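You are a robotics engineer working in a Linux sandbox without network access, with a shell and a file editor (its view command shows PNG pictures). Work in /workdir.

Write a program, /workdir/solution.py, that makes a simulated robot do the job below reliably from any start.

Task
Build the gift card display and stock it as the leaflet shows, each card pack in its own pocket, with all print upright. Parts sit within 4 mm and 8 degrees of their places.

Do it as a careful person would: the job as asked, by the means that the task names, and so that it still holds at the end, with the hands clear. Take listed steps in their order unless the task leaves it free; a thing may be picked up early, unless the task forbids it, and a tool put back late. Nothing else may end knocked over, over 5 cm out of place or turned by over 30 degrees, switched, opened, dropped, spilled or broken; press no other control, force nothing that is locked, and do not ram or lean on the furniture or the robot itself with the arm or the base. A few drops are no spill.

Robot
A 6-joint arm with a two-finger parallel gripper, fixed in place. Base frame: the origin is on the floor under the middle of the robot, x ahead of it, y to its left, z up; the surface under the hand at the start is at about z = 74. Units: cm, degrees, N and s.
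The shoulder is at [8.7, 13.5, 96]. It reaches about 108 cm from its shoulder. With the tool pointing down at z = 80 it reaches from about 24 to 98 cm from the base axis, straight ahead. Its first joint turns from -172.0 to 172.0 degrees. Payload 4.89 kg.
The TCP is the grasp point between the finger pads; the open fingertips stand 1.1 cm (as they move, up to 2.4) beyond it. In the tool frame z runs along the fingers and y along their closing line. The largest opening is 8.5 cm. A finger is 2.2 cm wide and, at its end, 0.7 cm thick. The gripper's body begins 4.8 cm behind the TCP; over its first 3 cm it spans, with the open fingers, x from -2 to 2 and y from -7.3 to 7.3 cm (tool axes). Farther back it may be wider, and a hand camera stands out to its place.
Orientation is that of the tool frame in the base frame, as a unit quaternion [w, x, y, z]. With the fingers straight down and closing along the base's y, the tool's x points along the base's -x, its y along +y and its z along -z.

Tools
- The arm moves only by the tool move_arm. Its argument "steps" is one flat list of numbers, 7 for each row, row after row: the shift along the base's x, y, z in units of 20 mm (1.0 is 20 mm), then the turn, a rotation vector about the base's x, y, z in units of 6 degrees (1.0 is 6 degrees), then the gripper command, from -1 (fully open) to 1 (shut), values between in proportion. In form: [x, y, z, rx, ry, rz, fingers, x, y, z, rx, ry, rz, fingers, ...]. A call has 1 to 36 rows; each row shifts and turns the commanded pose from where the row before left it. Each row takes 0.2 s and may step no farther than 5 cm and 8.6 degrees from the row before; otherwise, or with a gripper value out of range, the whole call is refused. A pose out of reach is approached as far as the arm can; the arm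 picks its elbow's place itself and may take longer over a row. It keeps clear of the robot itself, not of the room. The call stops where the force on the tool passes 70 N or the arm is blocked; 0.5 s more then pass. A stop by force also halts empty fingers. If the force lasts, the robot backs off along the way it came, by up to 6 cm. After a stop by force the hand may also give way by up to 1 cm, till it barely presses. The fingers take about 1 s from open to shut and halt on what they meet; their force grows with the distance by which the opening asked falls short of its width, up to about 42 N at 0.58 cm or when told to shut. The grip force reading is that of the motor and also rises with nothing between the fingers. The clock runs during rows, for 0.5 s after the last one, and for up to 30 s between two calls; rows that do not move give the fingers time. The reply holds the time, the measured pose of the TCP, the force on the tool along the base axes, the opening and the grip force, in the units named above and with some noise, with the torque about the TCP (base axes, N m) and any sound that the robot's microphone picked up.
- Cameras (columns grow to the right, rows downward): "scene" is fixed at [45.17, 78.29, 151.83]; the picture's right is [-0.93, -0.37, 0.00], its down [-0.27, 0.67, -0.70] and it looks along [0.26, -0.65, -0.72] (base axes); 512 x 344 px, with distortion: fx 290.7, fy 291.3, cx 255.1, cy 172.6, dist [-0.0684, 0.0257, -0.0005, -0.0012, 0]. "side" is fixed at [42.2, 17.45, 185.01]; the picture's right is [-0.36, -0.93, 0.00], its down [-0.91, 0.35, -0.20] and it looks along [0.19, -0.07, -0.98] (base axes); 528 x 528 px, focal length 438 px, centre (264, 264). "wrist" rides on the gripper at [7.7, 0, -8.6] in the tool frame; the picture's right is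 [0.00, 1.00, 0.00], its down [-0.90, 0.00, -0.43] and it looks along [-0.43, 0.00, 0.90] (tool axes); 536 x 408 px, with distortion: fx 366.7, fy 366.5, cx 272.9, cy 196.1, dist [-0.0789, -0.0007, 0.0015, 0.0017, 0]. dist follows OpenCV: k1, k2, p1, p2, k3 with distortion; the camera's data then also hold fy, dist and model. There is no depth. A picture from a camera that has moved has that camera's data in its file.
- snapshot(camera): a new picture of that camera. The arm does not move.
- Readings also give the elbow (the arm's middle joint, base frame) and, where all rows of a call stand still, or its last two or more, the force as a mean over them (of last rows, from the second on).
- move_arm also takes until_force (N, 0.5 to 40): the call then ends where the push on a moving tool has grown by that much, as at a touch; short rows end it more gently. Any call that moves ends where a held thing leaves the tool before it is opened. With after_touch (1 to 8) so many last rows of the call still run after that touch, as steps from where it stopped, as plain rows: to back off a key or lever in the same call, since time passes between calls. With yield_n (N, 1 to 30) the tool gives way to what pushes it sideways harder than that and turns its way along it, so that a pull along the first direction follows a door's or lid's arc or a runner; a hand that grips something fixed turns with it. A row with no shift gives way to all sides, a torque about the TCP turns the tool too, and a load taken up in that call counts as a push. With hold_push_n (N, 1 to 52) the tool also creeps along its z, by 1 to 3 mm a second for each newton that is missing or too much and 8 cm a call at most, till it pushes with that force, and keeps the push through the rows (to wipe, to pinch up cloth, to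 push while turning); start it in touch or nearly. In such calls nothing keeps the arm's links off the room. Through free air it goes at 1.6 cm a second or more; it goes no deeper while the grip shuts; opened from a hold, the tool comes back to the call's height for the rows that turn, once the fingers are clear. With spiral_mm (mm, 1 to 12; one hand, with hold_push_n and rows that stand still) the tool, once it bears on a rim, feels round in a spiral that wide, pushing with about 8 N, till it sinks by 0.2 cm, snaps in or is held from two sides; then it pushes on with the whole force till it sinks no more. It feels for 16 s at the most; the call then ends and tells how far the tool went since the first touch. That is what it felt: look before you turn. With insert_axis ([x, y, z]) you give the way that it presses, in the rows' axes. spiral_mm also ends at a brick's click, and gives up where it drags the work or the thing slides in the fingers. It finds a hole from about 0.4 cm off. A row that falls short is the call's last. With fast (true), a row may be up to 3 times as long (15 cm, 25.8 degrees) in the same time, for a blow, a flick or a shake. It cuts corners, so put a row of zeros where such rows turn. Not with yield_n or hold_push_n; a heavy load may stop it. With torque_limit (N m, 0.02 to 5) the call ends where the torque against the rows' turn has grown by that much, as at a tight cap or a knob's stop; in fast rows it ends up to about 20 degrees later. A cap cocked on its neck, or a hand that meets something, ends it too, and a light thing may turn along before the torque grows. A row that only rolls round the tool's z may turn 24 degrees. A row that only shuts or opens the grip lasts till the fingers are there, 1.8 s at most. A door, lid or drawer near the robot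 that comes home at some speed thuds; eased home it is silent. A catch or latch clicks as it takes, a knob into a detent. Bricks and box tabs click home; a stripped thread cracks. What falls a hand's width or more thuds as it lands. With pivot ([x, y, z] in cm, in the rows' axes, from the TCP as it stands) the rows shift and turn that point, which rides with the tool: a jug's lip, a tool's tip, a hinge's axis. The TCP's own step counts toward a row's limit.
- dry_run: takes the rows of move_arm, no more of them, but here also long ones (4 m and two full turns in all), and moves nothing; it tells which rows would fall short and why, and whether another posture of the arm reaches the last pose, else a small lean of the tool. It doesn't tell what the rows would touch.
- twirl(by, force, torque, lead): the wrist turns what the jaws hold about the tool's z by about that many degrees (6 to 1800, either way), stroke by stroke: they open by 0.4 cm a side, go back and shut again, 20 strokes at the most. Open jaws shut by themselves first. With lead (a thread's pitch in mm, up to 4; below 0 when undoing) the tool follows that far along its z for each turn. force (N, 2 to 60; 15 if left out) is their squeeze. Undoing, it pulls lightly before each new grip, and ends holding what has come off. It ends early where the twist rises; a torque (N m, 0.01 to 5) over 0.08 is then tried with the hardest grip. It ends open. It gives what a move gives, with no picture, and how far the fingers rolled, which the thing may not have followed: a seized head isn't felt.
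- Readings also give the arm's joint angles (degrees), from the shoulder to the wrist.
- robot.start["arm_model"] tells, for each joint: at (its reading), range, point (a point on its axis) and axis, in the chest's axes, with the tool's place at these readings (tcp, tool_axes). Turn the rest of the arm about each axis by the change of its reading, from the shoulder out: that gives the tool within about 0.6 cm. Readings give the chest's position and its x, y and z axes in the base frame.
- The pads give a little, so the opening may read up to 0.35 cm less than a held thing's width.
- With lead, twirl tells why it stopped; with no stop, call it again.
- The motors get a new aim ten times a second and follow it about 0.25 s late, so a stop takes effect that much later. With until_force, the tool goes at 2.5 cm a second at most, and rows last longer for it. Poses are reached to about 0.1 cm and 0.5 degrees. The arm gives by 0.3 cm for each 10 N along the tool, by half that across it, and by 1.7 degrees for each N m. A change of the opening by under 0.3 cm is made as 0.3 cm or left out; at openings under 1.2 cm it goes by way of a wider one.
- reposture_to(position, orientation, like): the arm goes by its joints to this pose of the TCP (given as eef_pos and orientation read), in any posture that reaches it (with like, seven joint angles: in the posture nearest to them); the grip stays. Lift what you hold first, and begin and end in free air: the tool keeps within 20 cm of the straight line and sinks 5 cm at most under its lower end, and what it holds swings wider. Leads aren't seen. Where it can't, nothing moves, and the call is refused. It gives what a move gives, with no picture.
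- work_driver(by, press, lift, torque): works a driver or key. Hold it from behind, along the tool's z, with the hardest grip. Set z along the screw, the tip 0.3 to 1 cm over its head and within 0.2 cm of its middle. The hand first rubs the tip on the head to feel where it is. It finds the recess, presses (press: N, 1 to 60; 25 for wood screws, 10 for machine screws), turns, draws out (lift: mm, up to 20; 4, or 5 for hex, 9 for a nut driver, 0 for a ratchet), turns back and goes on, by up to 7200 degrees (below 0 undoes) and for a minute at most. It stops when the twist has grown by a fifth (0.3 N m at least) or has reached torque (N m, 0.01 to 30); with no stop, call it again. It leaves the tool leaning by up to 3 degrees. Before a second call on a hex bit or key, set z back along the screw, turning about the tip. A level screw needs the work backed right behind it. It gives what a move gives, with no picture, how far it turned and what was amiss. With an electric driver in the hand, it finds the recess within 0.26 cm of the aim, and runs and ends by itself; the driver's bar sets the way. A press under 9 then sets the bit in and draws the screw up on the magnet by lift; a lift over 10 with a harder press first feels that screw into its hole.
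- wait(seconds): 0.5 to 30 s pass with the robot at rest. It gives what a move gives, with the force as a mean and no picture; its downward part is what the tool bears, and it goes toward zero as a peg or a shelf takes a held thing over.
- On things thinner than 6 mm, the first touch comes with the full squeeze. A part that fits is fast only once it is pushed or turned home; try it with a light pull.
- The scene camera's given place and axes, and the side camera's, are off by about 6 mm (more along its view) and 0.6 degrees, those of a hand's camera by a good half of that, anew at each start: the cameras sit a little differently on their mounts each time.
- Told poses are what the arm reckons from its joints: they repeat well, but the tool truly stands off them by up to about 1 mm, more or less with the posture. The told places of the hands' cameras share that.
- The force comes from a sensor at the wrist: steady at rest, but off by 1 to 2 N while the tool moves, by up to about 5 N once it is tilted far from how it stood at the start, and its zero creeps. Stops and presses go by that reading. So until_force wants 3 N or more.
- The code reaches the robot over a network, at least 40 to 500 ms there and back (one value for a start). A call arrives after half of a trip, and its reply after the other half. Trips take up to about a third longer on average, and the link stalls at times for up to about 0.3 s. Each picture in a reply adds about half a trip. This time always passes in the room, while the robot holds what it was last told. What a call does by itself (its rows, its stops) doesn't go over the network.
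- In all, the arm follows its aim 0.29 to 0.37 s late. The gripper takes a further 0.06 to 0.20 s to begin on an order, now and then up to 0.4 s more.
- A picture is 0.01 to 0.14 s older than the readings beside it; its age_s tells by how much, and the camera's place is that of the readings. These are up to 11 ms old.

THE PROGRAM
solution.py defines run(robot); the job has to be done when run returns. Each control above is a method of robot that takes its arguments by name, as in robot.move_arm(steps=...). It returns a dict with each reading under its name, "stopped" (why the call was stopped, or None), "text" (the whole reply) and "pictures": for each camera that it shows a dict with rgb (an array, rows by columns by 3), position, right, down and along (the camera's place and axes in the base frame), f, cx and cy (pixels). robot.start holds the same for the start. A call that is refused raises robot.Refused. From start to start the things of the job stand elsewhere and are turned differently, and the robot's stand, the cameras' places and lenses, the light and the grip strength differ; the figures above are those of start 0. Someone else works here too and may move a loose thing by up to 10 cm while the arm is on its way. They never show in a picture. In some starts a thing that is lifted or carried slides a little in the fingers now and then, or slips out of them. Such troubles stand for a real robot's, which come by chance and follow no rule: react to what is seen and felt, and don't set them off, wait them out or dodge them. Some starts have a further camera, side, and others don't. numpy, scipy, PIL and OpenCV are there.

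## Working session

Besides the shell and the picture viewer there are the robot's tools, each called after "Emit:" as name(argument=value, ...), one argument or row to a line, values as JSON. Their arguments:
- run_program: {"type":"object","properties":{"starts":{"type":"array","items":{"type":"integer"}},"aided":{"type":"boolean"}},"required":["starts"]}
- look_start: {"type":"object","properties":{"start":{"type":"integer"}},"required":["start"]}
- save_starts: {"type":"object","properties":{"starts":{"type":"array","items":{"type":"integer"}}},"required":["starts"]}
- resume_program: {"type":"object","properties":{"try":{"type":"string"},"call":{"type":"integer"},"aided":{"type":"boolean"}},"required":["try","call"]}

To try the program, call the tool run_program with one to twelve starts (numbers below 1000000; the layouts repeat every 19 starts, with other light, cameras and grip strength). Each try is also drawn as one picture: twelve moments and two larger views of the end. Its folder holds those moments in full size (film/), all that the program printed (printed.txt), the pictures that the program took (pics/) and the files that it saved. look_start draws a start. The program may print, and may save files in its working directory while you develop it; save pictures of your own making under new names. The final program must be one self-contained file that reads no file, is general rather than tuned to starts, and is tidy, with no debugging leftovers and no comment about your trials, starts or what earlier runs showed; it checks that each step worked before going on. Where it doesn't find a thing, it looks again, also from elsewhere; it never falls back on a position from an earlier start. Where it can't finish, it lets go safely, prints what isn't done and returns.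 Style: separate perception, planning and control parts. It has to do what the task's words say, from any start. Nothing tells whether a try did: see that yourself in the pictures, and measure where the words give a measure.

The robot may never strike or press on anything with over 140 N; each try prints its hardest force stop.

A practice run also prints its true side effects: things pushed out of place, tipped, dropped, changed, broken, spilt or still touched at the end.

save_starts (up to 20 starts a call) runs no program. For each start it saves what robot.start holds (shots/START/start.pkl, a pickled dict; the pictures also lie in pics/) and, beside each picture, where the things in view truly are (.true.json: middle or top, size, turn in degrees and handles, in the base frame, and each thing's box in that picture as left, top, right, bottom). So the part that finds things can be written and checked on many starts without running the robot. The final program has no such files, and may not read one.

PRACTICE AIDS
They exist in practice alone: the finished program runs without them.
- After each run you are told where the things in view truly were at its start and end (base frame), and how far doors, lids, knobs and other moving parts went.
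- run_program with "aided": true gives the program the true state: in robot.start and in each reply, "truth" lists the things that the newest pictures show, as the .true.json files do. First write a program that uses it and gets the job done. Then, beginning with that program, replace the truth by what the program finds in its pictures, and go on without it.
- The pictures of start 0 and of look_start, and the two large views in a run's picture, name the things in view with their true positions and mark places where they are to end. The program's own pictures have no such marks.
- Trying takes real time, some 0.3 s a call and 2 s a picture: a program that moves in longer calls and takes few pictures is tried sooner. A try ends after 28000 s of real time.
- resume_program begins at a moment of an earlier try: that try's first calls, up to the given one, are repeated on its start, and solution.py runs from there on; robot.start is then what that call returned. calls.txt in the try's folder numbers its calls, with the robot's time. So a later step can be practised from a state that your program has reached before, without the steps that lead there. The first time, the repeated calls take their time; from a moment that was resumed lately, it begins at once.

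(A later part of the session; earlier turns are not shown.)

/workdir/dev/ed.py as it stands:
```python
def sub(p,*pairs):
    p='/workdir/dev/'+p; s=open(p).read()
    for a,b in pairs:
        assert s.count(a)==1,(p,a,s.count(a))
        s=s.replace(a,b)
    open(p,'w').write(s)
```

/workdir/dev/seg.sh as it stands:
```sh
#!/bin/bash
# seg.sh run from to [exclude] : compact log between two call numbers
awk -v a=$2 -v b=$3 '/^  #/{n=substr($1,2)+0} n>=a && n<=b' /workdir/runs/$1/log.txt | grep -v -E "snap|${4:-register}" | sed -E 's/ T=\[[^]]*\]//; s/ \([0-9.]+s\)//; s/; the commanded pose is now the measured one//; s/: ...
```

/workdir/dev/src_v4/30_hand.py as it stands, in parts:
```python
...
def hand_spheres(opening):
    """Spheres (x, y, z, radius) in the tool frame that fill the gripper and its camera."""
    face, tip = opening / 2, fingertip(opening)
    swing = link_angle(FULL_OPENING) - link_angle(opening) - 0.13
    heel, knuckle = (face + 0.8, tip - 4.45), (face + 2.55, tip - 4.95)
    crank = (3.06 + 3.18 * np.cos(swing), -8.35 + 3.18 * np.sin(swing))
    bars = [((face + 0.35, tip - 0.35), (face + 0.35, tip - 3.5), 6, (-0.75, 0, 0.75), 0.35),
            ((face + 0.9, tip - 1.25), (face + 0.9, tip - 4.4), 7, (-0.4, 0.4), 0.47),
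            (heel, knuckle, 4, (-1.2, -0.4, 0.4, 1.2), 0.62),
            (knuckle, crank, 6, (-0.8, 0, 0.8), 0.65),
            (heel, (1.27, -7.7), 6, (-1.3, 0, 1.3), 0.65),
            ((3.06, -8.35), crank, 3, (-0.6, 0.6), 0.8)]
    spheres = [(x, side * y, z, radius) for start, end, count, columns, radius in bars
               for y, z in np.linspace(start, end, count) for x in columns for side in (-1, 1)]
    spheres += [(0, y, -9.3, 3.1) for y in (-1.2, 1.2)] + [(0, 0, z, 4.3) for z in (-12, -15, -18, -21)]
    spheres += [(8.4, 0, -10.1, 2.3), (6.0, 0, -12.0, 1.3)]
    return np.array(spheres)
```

View /workdir/view/a.png

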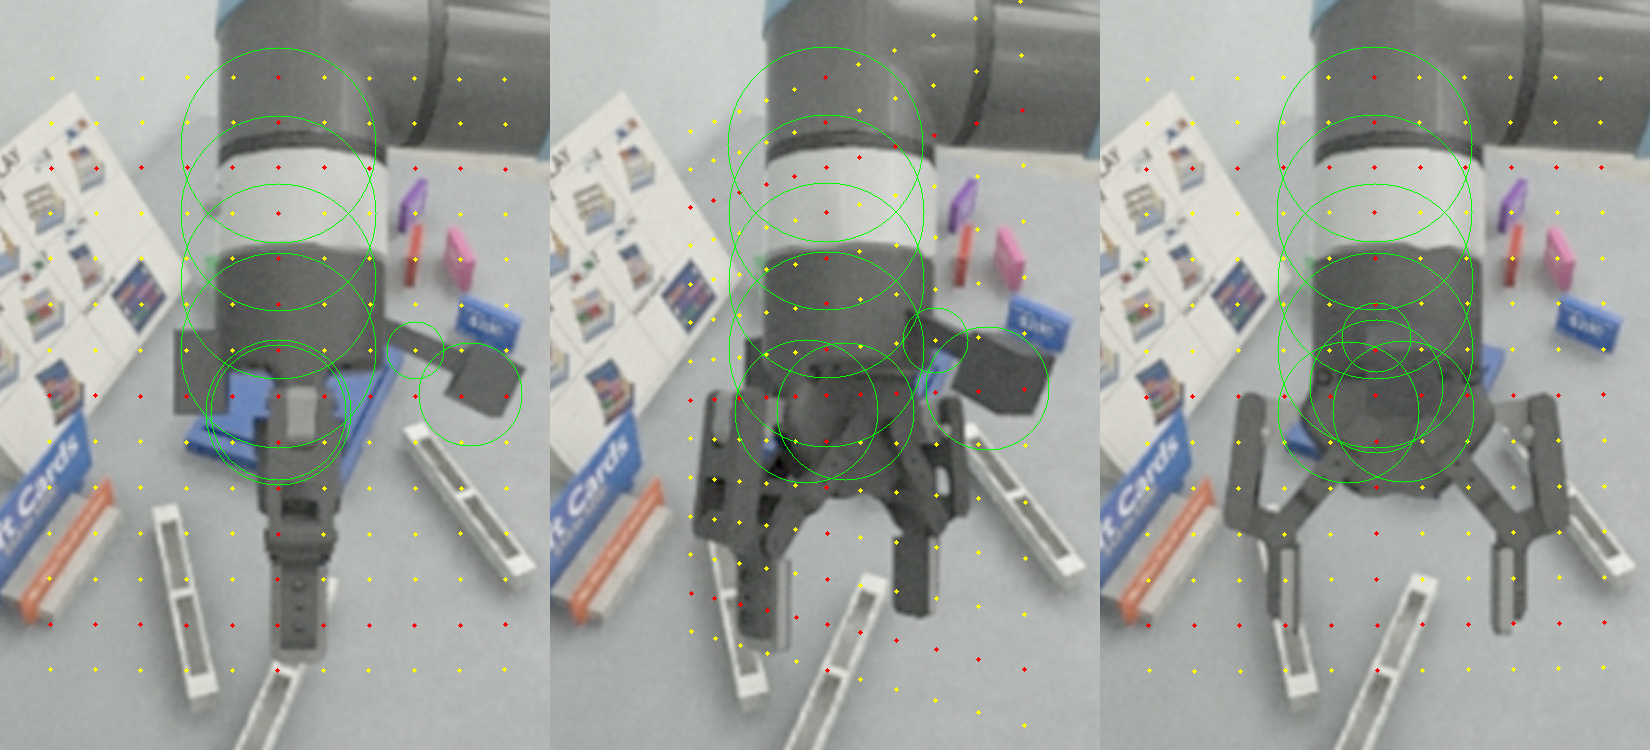

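```bash
cd /workdir/dev && python - <<'EOF'
from ed import sub
sub('src/30_hand.py',("""    spheres += [(8.4, 0, -10.1, 2.3), (6.0, 0, -12.0, 1.3)]
""","""    spheres += [(8.2, y, -10.0, 2.3) for y in (-0.5, 0.5)] + [(5.0, 0, -11.8, 1.6)]
    spheres += [(-4.5, y, z, 1.75) for y in (-0.6, 0.6) for z in (-9.5, -11.3)]
"""))
EOF
./seg.sh 012_start46 36 88 "register|hold_in|plan_drop|r 8 p" | head -60
```

```text
 #36 25r p=[59.97, 1.84, 89.6] F=[-0.1, 0.1, -0.4] w=0.81 
measure: part-seat [-0.03 -0.15 4.59 -0.02 -0.02 0.15]
 #38 4r 8 p=[60.01, 2.0, 87.68] F=[0.6, -0.1, 0.3] w=0.81 
measure: part-seat [0.04 -0.01 2.64 0 -0.04 0.16]
 #40 1r 8 p=[60.04, 1.99, 87.46] F=[0.0, -0.2, 0.3] w=0.81 
 #41 9r 15 p=[60.01, 2.0, 86.83] F=[-0.9, -0.7, 0.1] w=0.81 stopped in row 6 FORCE; the commanded pose now lies on the row's line, as far al
measure: part-seat [0.03 -0.01 1.74 -0.1 0.02 0.12]
 #43 6r p=[59.99, 2.02, 88.42] F=[0.7, -0.4, -1.1] w=0.81 
measure: part-seat [0.05 0 3.34 -0.03 -0.1 0.09]
 #45 2r 8 p=[60.01, 2.03, 87.71] F=[0.5, 0.3, -0.4] w=0.81 
measure: part-seat [0.06 0.01 2.61 0 -0.11 0.1 ]
 #47 1r 8 p=[60.0, 2.01, 87.48] F=[0.5, -0.1, -0.3] w=0.81 
 #48 9r 15 p=[59.93, 1.99, 86.78] F=[0.8, -0.7, -0.1] w=0.81 stopped in row 6 FORCE; the commanded pose now lies on the row's line, as far a
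measure: part-seat [0.02 -0.01 1.63 -0.04 -0.14 0.08]
 #50 6r p=[59.99, 1.98, 88.53] F=[-0.2, -0.4, -0.8] w=0.81 
measure: part-seat [0.07 -0.01 3.4 0 -0.16 0.07]
 #52 2r 8 p=[59.88, 2.03, 87.72] F=[0.6, 0.1, 0.3] w=0.81 
measure: part-seat [-0.05 0.03 2.61 0.01 -0.2 -0.03]
 #54 1r 8 p=[60.11, 2.03, 87.49] F=[1.0, 0.1, -0.2] w=0.81 
 #55 1r 8 p=[60.06, 1.91, 87.58] F=[1.0, -0.1, -0.4] w=0.81 
 #56 1r 8 p=[60.05, 2.09, 87.45] F=[0.0, 0.3, -0.2] w=0.81 
 #57 1r 8 p=[60.12, 2.01, 87.53] F=[-0.1, 0.2, -0.5] w=0.81 
 #58 1r 8 p=[60.06, 1.94, 87.49] F=[0.0, -1.2, -0.1] w=0.81 
 #59 9r 15 p=[59.97, 1.95, 86.76] F=[-0.7, -0.2, -0.4] w=0.81 stopped in row 7 FORCE; the commanded pose now lies on the row's line, as far 
measure: part-seat [0.06 -0.02 1.63 0.01 -0.09 -0.02]
 #61 6r p=[60.08, 1.98, 88.61] F=[0.1, -0.9, -1.7] w=0.81 
measure: part-seat [0.21 -0.01 3.45 0.02 -0.19 0.01]
 #63 2r 8 p=[59.89, 1.98, 87.74] F=[0.5, 0.1, 0.4] w=0.81 
measure: part-seat [0.02 -0.01 2.58 0.03 -0.2 0.04]
 #65 1r 8 p=[59.73, 1.94, 87.62] F=[0.3, -0.5, 0.3] w=0.81 
 #66 1r 8 p=[59.79, 2.03, 87.58] F=[1.3, -0.5, 0.3] w=0.81 
 #67 1r 8 p=[59.72, 1.95, 87.57] F=[0.1, 0.2, 0.6] w=0.81 
 #68 1r 8 p=[59.77, 2.04, 87.54] F=[0.1, 0.3, -0.1] w=0.81 
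 #69 1r 8 p=[59.71, 1.97, 87.63] F=[1.3, -0.8, -0.6] w=0.81 
 #70 9r 15 p=[60.13, 1.96, 86.41] F=[0.2, 0.1, -0.1] w=0.81 stopped in row 8 FORCE; the commanded pose now lies on the row's line, as far al
measure: part-seat [-0.14 -0.01 1.36 0.03 2.97 0.05]
 #72 8r p=[60.14, 1.96, 88.87] F=[0.3, -0.4, -1.9] w=0.81 
measure: part-seat [-0.13 -0.01 3.85 0.05 2.91 0.05]
 #74 6r 8 p=[59.78, 1.93, 87.75] F=[0.6, -0.4, -0.9] w=0.81 
 #75 1r 8 p=[59.76, 2.09, 87.83] F=[-0.1, 0.2, -1.1] w=0.81 
 #76 1r 8 p=[59.79, 1.9, 87.69] F=[0.5, -0.4, -1.1] w=0.81 
 #77 1r 8 p=[59.7, 2.01, 87.8] F=[0.5, -0.5, -0.4] w=0.81 
 #78 1r 8 p=[59.84, 2.02, 87.78] F=[-0.1, -0.3, -1.5] w=0.81 
measure: part-seat [0.09 0.02 2.64 0.06 -0.05 0 ]
 #80 1r 8 p=[59.76, 2.08, 87.53] F=[0.5, -0.7, -0.2] w=0.81 
 #81 9r 15 p=[59.74, 2.11, 85.07] F=[-0.1, -2.7, 0.8] w=0.81 
measure: part-seat [0.01 0.01 -0.01 -0.18 -0.07 -0.05]
 #83 2r p=[59.75, 2.1, 85.06] F=[-0.3, -0.5, 1.0] w=1.51 
 #84 10r 12 p=[59.57, 2.12, 89.55] F=[-0.2, -0.7, -0.2] w=1.51 
put: ok
 #85 4r p=[59.55, 2.12, 91.92] F=[0.8, -0.6, -1.0] w=1.51 
 #86 2r p=[59.55, 2.12, 91.92] F=[0.8, -1.2, -0.6] w=8.48 
 #87 8r p=[43.92, -2.89, 97.94] F=[0.7, 0.1, -0.5] w=8.48 
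find_at: == side [-0.03 0.06 -0.01 0.22 -0.28 0.01] sup 0.85 weak 0.76 of 143 n1
plan: side -> right side tilt 0 tips [-1.65 0 -7.9 0 0. 0 ] roll 0 open 2.8 back 4.0 lift 2.3
```

```bash
cd /workdir/dev && ./seg.sh 012_start52 500 586 "register|plan_drop|r 8 p|[0-9]r p=" | head -70
```

```text
 #500 29r p=[67.61, -12.72, 92.14] F=[-1.6, 1.4, 1.8] w=1.61 
hold_in: pink pack True [-0.2 0 -0.14 -0.01 2.93 0 ] sup 0.67 weak 0.63 of 19 n80
refit: shelf True [0.22 0 -0.03 0 0.03 0.1 ] sup 0.86 weak 0.70 of 79 n1
measure: part-seat [-0.12 -0.06 4.85 -0.34 -3.14 -0.29]
 #502 8r 8 p=[67.59, -13.08, 89.9] F=[-1.1, 1.4, 1.1] w=1.61 
 #503 3r 8 p=[67.69, -13.11, 90.01] F=[-1.5, 1.4, 1.4] w=1.61 
hold_in: pink pack True [0. 0 0 0 -0.01 0 ] sup 0.73 weak 0.72 of 19 n80
refit: shelf True [0.02 0 -0.04 0 0.03 0.06] sup 0.77 weak 0.48 of 86 n1
measure: part-seat [-0.07 -0.02 2.99 -0.27 -0.15 0.06]
 #505 1r 8 p=[67.68, -13.13, 89.77] F=[-1.7, 1.4, 1.4] w=1.61 
 #506 7r 15 p=[67.63, -13.09, 87.82] F=[-1.6, 2.1, 1.4] w=1.61 
hold_in: pink pack True [0.55 0.01 0.6 0 -7.63 -0.01] sup 0.81 weak 0.72 of 16 n80
refit: shelf True [0.02 0.01 -0.03 -0.01 0.04 -0.11] sup 0.87 weak 0.84 of 72 n1
measure: part-seat [-0.71 -0.08 1.43 -0.22 7.44 0.4 ]
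 #508 8r p=[67.62, -13.09, 90.71] F=[-1.6, 1.4, 0.7] w=1.61 
hold_in: pink pack True [-1.27 -0.01 -0.82 -0.01 15.58 0.02] sup 0.70 weak 0.68 of 19 n80
refit: shelf True [-0.05 0 -0.02 0 0.03 0 ] sup 0.85 weak 0.65 of 85 n1
measure: part-seat [0.44 -0.04 3.31 -0.25 -8.16 0.27]
 #510 8r 8 p=[67.6, -13.43, 89.5] F=[-1.9, 1.5, 1.8] w=1.61 
hold_in: pink pack True [-0.64 -0.01 -0.47 -0.01 7.82 0.01] sup 0.72 weak 0.73 of 18 n80
refit: shelf True [0.02 0.01 0 -0.01 0.01 -0.07] sup 0.79 weak 0.61 of 73 n1
measure: part-seat [0.68 -0.04 2.38 -0.16 -7.54 0.29]
 #512 7r 8 p=[67.59, -13.43, 89.04] F=[-1.7, 2.1, 2.0] w=1.61 
 #513 6r 15 p=[67.62, -13.42, 87.33] F=[-2.1, 1.7, 1.9] w=1.61 
hold_in: pink pack True [0 0 0.03 0 0 0 ] sup 0.84 weak 0.78 of 11 n80
refit: shelf True [0 0 -0.01 -0.01 0.01 -0.01] sup 0.89 weak 0.82 of 25 n1
measure: part-seat [-0.03 0.03 0.93 0.2 0.27 -0.07]
 #515 2r p=[67.62, -13.41, 87.34] F=[-2.1, 1.9, 2.8] w=2.33 
 #516 7r 12 p=[67.62, -16.19, 88.4] F=[-1.6, 2.2, 2.5] w=2.33 
put: ok
 #517 9r p=[67.6, -16.16, 97.6] F=[-1.8, 1.9, 2.5] w=2.33 
 #518 2r p=[67.6, -16.16, 97.59] F=[-1.9, 2.2, 2.7] w=8.52 
 #519 24r p=[53.69, -5.48, 101.21] F=[-0.6, -1.7, -0.8] w=8.52 
find_at: == pink pack [-0.29 0.1 1.01 1.59 12.89 0.2 ] sup 0.86 weak 0.81 of 50 n26
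 #521 10r p=[56.91, -14.56, 101.26] F=[-1.0, -0.4, 0.4] w=8.52 
 #523 17r p=[56.98, 3.37, 101.21] F=[-0.2, -1.5, -0.6] w=8.52 
find_at: == pink pack [-0.31 0.13 0.96 1.05 12.77 -0.02] sup 0.91 weak 0.90 of 111 n26
PRINT Looking again, as the pink pack is not in its seat.
 #525 1r p=[56.98, 3.37, 101.22] F=[-0.4, -1.8, -0.8] w=8.52 
 #526 2r p=[56.98, 3.37, 101.22] F=[-0.4, -1.8, -1.1] w=8.52 
 #527 10r p=[53.57, -3.05, 97.86] F=[-0.1, -1.4, -0.4] w=8.52 
 #529 14r p=[63.1, -19.12, 104.76] F=[-0.6, 0.4, 0.4] w=8.52 
 #531 13r p=[56.12, -6.82, 104.77] F=[-0.2, -0.9, -0.2] w=8.52 
 #533 13r p=[66.26, 3.23, 104.77] F=[-0.7, -0.5, 0.3] w=8.52 
plan: pink pack -> pink pack tilt 2 tips [0 0 -3.8 0 -15. 0 ] roll 0 open 2.5 back 3.0 lift 2.8
 #535 7r p=[67.47, -8.28, 95.74] F=[-0.6, -0.1, 0.1] w=8.52 
refit: pink pack True [-0.22 -0.09 0.22 -1.66 0.88 -0.59] sup 0.91 weak 0.92 of 62 n1
 #537 2r p=[67.47, -8.26, 95.76] F=[-0.9, -0.1, -0.1] w=2.52 
 #538 4r p=[67.68, -8.4, 92.02] F=[-0.6, -0.5, 0.2] w=2.52 
refit: pink pack True [0.05 0.07 -0.02 0.7 -0.61 0.18] sup 0.90 weak 0.93 of 48 n1
 #540 7r 8 p=[67.74, -8.41, 89.04] F=[-0.6, -0.5, 0.1] w=2.52 
 #541 2r p=[67.75, -8.42, 89.04] F=[-0.7, -0.2, 0.5] w=1.61 
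 #542 8r p=[67.71, -8.38, 91.84] F=[-0.4, -0.3, -1.5] w=1.61 
hold_in: pink pack True [0.56 0.07 -0.44 0.34 -6.25 -0.02] sup 0.73 weak 0.64 of 38 n80
take: hold [-0.49 0.07 -6.72 0.34 8.24 -0.06]
 #544 5r p=[67.51, -7.64, 93.12] F=[-0.4, -0.2, -1.4] w=1.61 
hold_in: pink pack True [0 0 0 0. 0.01 0 ] sup 0.73 weak 0.64 of 39 n80
refit: shelf True [-0.03 -0.02 0.01 0 0 -0.03] sup 0.87 weak 0.69 of 47 n1
measure: part-seat [0.09 -0.09 4.68 -0.06 -0.02 -0.08]
 #546 4r 8 p=[67.59, -7.55, 91.16] F=[-0.5, -0.5, -0.5] w=1.61 
hold_in: pink pack True [0. 0 0 0.01 -0.01 -0.01] sup 0.71 weak 0.60 of 38 n80
refit: shelf True [0.01 0 0.01 0 0 0.02] sup 0.80 weak 0.65 of 46 n1
measure: part-seat [0.02 -0.01 2.71 -0.09 -0.02 -0.04]
 #548 1r 8 p=[67.54, -7.65, 90.91] F=[-0.6, -0.7, -0.8] w=1.61 
 #549 1r 8 p=[67.63, -7.54, 90.98] F=[-0.1, -0.6, -1.0] w=1.61 
 #550 1r 8 p=[67.55, -7.64, 90.94] F=[-0.1, -0.4, -1.0] w=1.61 
 #551 1r 8 p=[67.47, -7.57, 90.9] F=[-0.1, -0.5, -0.8] w=1.61 
 #552 1r 8 p=[67.61, -7.55, 90.98] F=[-0.3, -0.7, -1.4] w=1.61 
 #553 8r 15 p=[67.64, -7.66, 89.11] F=[-0.5, -2.6, 6.0] w=1.61 
hold_in: pink pack True [-1.48 0 0.31 -0.02 16.83 -0.1 ] sup 0.65 weak 0.54 of 31 n80
```

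```bash
cd /workdir/dev; wc -l src/*.py; cat src/10_geometry.py src/20_shapes.py src/30_hand.py
```

```text
   85 src/10_geometry.py
  163 src/20_shapes.py
   39 src/30_hand.py
  318 src/40_edges.py
  137 src/50_finder.py
  238 src/55_scene.py
  171 src/60_kinematics.py
  291 src/70_planner.py
  105 src/80_control.py
  361 src/90_job.py
 1908 total
"""Builds the gift card display and stocks it as its leaflet shows.

Lengths are in cm and angles in degrees. A pose is a 4 x 4 matrix; a part's own frame has its
origin in the middle of its foot, x along its length, y through its thickness and z up.
"""
import itertools
from collections import Counter
from contextlib import suppress
from dataclasses import dataclass, field, replace
from functools import lru_cache

import cv2
import numpy as np
from scipy.optimize import linear_sum_assignment
from scipy.spatial.transform import Rotation

# ======================================================================================
# Geometry
# ======================================================================================

UP = np.array([0.0, 0.0, 1.0])


def frame(at=(0, 0, 0), turn=(0, 0, 0)):
    """The pose with this origin and this rotation vector."""
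    pose = np.eye(4)
    pose[:3, :3] = cv2.Rodrigues(np.radians(np.asarray(turn, float)))[0]
    pose[:3, 3] = at
    return pose


HALF_TURN = frame(turn=180 * UP)


def inverse(pose):
    out = np.eye(4)
    out[:3, :3] = pose[:3, :3].T
    out[:3, 3] = -pose[:3, :3].T @ pose[:3, 3]
    return out


def carried(pose, points):
    return np.asarray(points, float) @ pose[:3, :3].T + pose[:3, 3]


def shifted(pose, shift):
    out = pose.copy()
    out[:3, 3] += shift
    return out


def turn_of(pose):
    return Rotation.from_matrix(pose[:3, :3]).as_rotvec(degrees=True)


def offset(start, end):
    """Shift and turn from one pose to another, as six numbers in the axes of the first."""
    step = inverse(start) @ end
    return np.concatenate([step[:3, 3], turn_of(step)])


def nudged(pose, step):
    return pose @ frame(step[:3], step[3:])


def unit(vector):
    return vector / (np.linalg.norm(vector, axis=-1, keepdims=True) + 1e-12)


def angle_between(first, second):
    return float(np.degrees(np.arccos(np.clip(unit(first) @ unit(second), -1, 1))))


def wrapped(angle):
    return (angle + 180) % 360 - 180


def heading_of(direction):
    return float(np.degrees(np.arctan2(direction[1], direction[0])))


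def grid(*axes):
    return np.array(list(itertools.product(*axes)), float)


# ======================================================================================
# The kit: shapes of the parts and their seats in the display
# ======================================================================================

def box(x, y, z):
    return [(x[0], y[0], z[0]), (x[1], y[1], z[1])]


def loop(corners):
    return list(zip(corners, corners[1:] + corners[:1]))


def level_rim(x, y, z):
    return loop([(x[0], y[0], z), (x[1], y[0], z), (x[1], y[1], z), (x[0], y[1], z)])


def slab_edges(outline, thickness):
    """The edges of an outline in x and z that is drawn out along y."""
    front, back = ([(x, side * thickness / 2, z) for x, z in outline] for side in (-1, 1))
    return loop(front) + loop(back) + list(zip(front, back))


def oblong(length, height):
    return [(-length / 2, 0), (length / 2, 0), (length / 2, height), (-length / 2, height)]


def mirrored(half):
    return half + [(-x, z) for x, z in reversed(half)]


class Shape:
    """A rigid part: boxes that fill it, and points along the edges that a camera can see."""

    def __init__(self, boxes, edges, spacing=0.45):
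        self.boxes = np.array(boxes, float)
        self.low, self.high = self.boxes[:, 0].min(0), self.boxes[:, 1].max(0)
        self.middle = (self.low + self.high) / 2
        self.size = self.high - self.low
        points, directions, numbers = [], [], []
        for number, (start, end) in enumerate(np.array(edges, float)):
            length = np.linalg.norm(end - start)
            if length > 0.35:
                count = max(3, round(length / spacing))
                points += [start + (end - start) * (i + 1) / (count + 1) for i in range(count)]
                directions += [(end - start) / length] * count
                numbers += [number] * count
        self.points, self.directions = np.array(points), np.array(directions)
        self.edge_numbers = np.array(numbers)
        self.skin = np.vstack([self.points[::2], np.array(edges, float)[:, 0]])
        self.core = self.middle + grid(np.linspace(-0.4, 0.4, 9), [0], (-0.35, -0.1, 0.15, 0.35)) * self.size

    def gaps(self, points):
        """The distance of each point from the part, below zero inside it."""
        beyond = np.maximum(self.boxes[:, 0] - points[:, None], points[:, None] - self.boxes[:, 1])
        return (np.linalg.norm(np.maximum(beyond, 0), axis=2) + np.minimum(beyond.max(2), 0)).min(1)

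    def spans(self, points):
        """Which points lie in the box round the part."""
        return (np.abs(points - self.middle) < self.size / 2).all(1)

    def rest(self, tilt):
        """The pose with this tilt that stands centred on the origin."""
        pose = frame(turn=tilt)
        return shifted(pose, np.abs(pose[2, :3]) @ self.size / 2 * UP - carried(pose, self.middle))


TABLE_HEIGHT = 74.0
BASE_TOP = 2.6
SLOT_FLOOR = 0.7
SIDE_X, SIDE_Y, STRIP_Y = 10.1, 0.8, -8.4
NOTCHES = [(-5.55, 3.3), (-0.75, 6.5), (4.05, 9.7)]
FORK_X, FORK_FLOOR = 6.75, 12.7
SHELF_LIP, POCKET_X, POCKET_FLOOR = 0.8, 4.82, 1.2
HEADER_TAB = 1.2
RACK_FLOOR = 0.5
LEAFLET_REST = frame((0, 0, 0.45), (-30, 0, 0))
PLAN_MIDDLE, PLAN_SCALE = (10.08, 4.43), 0.354


def base_shape():
    slots = [((x - 0.42, x + 0.42), (SIDE_Y - 7.79, SIDE_Y + 7.79)) for x in (-SIDE_X, SIDE_X)]
    slots.append(((-8.55, 8.55), (STRIP_Y - 0.22, STRIP_Y + 0.22)))
    edges = slab_edges(oblong(25.0, BASE_TOP), 19.4)
    for x, y in slots:
        edges += level_rim(x, y, BASE_TOP - 0.15)
    low, top = (0, BASE_TOP), BASE_TOP - 0.15
    boxes = [box((-12.5, 12.5), (-9.7, 9.7), (0, top)),
             box((-12.5, -10.67), (-9.7, 9.7), low), box((10.67, 12.5), (-9.7, 9.7), low),
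             box((-9.53, 9.53), (-8.03, 9.7), low), box((-12.5, 12.5), (8.7, 9.7), low),
             box((-12.5, 12.5), (-9.7, -8.77), low)]
    return Shape(boxes, edges, spacing=0.8)


def side_shape():
    columns = [(-7.75, NOTCHES[0][1] + 1.4)]
    for (x, floor), riser in zip(NOTCHES, (NOTCHES[1][1] + 1.4, NOTCHES[2][1] + 1.4, 14.9)):
        columns += [(x - 1.37, floor), (x + 1.37, riser)]
    columns += [(FORK_X - 0.26, FORK_FLOOR), (FORK_X + 0.26, 14.9), (7.75, 0)]
    outline, boxes = [(-7.75, 0)], []
    for number, ((left, top), (right, _)) in enumerate(zip(columns, columns[1:])):
        boxes.append(box((left, right), (-0.4, 0.4), (0, top)))
        if number % 2:
            outline += [(left, top), (right, top)]
        else:
            outline += [(left, top - 0.2), (left + 0.2, top), (right - 0.2, top), (right, top - 0.2)]
    return Shape(boxes, slab_edges(outline + [(7.75, 0)], 0.8))


def shelf_shape():
    edges = slab_edges(mirrored([(10.6, SHELF_LIP), (10.6, 0.3), (10.9, 0), (11.2, 0), (11.2, 3.2)]), 2.6)
    length, width = (-11.2, 11.2), (-1.3, 1.3)
    boxes = [box(length, width, (SHELF_LIP, POCKET_FLOOR))]
    for flare, top in ((0.0, 3.05), (0.15, 3.2)):
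        half_length, half_width, walls = 4.38 + flare, 0.88 + flare, (SHELF_LIP, top)
        boxes.append(box((half_length - POCKET_X, POCKET_X - half_length), width, walls))
        for side in (-1, 1):
            pocket = (side * POCKET_X - half_length, side * POCKET_X + half_length), (-half_width, half_width)
            edges += level_rim(*pocket, top if flare else POCKET_FLOOR)
            edges += [] if flare else level_rim(*pocket, top)[1::2]
            boxes += [box(sorted((side * (POCKET_X + half_length), side * 11.2)), width, walls),
                      box(length, sorted((side * half_width, side * 1.3)), walls)]
    boxes += [box(sorted((side * 10.6, side * 11.2)), width, (0, SHELF_LIP)) for side in (-1, 1)]
    return Shape(boxes, edges)


def plain_shape(length, thickness, height, spacing=0.45):
    boxes = [box((-length / 2, length / 2), (-thickness / 2, thickness / 2), (0, height))]
    return Shape(boxes, slab_edges(oblong(length, height), thickness), spacing)


def pack_shape():
    """Its edges are rounded, so they show a little inside its box."""
    outline = [(x, z + 0.02) for x, z in oblong(8.55, 5.36)]
    return Shape([box((-4.3, 4.3), (-0.8, 0.8), (0, 5.4))], slab_edges(outline, 1.57))


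def header_shape():
    outline = mirrored([(9.4, 0), (9.6, 0.2), (9.6, HEADER_TAB), (11.7, HEADER_TAB), (11.7, 10.6)])
    boxes = [box((-11.7, 11.7), (-0.2, 0.2), (HEADER_TAB, 10.6)), box((-9.6, 9.6), (-0.2, 0.2), (0, 10.6))]
    return Shape(boxes, slab_edges(outline, 0.4), spacing=0.6)


def leaflet_shape():
    plan = [(PLAN_MIDDLE[0] + x * PLAN_SCALE, -0.15, PLAN_MIDDLE[1] + y * PLAN_SCALE)
            for x, y in ((-12.5, -9.7), (12.5, -9.7), (12.5, 9.7), (-12.5, 9.7))]
    sheet = [(x, -0.15, z) for x, z in oblong(42.0, 29.7)]
    return Shape([box((-21, 21), (-0.15, 0.15), (0, 29.7))], loop(sheet) + loop(plan), spacing=1.0)


BASE, SIDE, SHELF, HEADER = base_shape(), side_shape(), shelf_shape(), header_shape()
PACK, STRIP = pack_shape(), plain_shape(17.0, 0.4, 4.6)
SIDE_RACK, SIGN_RACK = plain_shape(12.0, 9.0, 2.0), plain_shape(14.0, 8.5, 2.0)
LEAFLET = leaflet_shape()
PRINTED = PACK, STRIP, HEADER
RACKS = {SIDE: (SIDE_RACK, 2.5), HEADER: (SIGN_RACK, 2.1), STRIP: (SIGN_RACK, 2.1)}


def flips(shape):
    """The half turns that lay a shape's box onto itself, beginning with none."""
    turns = [(0, 0, 0), (0, 0, 180), (0, 180, 0), (180, 0, 0)]
    return [frame(shape.middle, turn) @ frame(-shape.middle) for turn in turns]


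# ======================================================================================
# The hand's shape
# ======================================================================================

FULL_OPENING = 8.5
CAMERA_MOUNT = frame((7.7, 0, -8.67)) @ frame(turn=(0, -25.5, 0)) @ frame(turn=(0, 0, 90))
POINTING_DOWN = frame(turn=(0, 180, 0))


def link_angle(opening):
    return np.arcsin((opening / 2 - 0.49) / 5.715)


def fingertip(opening):
    """How far the fingertips stand beyond the TCP."""
    return 1.1 + 5.5 * (np.cos(link_angle(opening)) - np.cos(link_angle(FULL_OPENING)))


@lru_cache(maxsize=None)
def hand_spheres(opening):
    """Spheres (x, y, z, radius) in the tool frame that fill the gripper and its camera."""
    face, tip = opening / 2, fingertip(opening)
    swing = link_angle(FULL_OPENING) - link_angle(opening) - 0.13
    heel, knuckle = (face + 0.8, tip - 4.45), (face + 2.55, tip - 4.95)
    crank = (3.06 + 3.18 * np.cos(swing), -8.35 + 3.18 * np.sin(swing))
    bars = [((face + 0.35, tip - 0.35), (face + 0.35, tip - 3.5), 6, (-0.75, 0, 0.75), 0.35),
            ((face + 0.9, tip - 1.25), (face + 0.9, tip - 4.4), 7, (-0.4, 0.4), 0.47),
            (heel, knuckle, 4, (-1.2, -0.4, 0.4, 1.2), 0.62),
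            (knuckle, crank, 6, (-0.8, 0, 0.8), 0.65),
            (heel, (1.27, -7.7), 6, (-1.3, 0, 1.3), 0.65),
            ((3.06, -8.35), crank, 3, (-0.6, 0.6), 0.8)]
    spheres = [(x, side * y, z, radius) for start, end, count, columns, radius in bars
               for y, z in np.linspace(start, end, count) for x in columns for side in (-1, 1)]
    spheres += [(0, y, -9.3, 3.1) for y in (-1.2, 1.2)] + [(0, 0, z, 4.3) for z in (-12, -15, -18, -21)]
    spheres += [(8.2, y, -10.0, 2.3) for y in (-0.5, 0.5)] + [(5.0, 0, -11.8, 1.6)]
    spheres += [(-4.5, y, z, 1.75) for y in (-0.6, 0.6) for z in (-9.5, -11.3)]
    return np.array(spheres)
```

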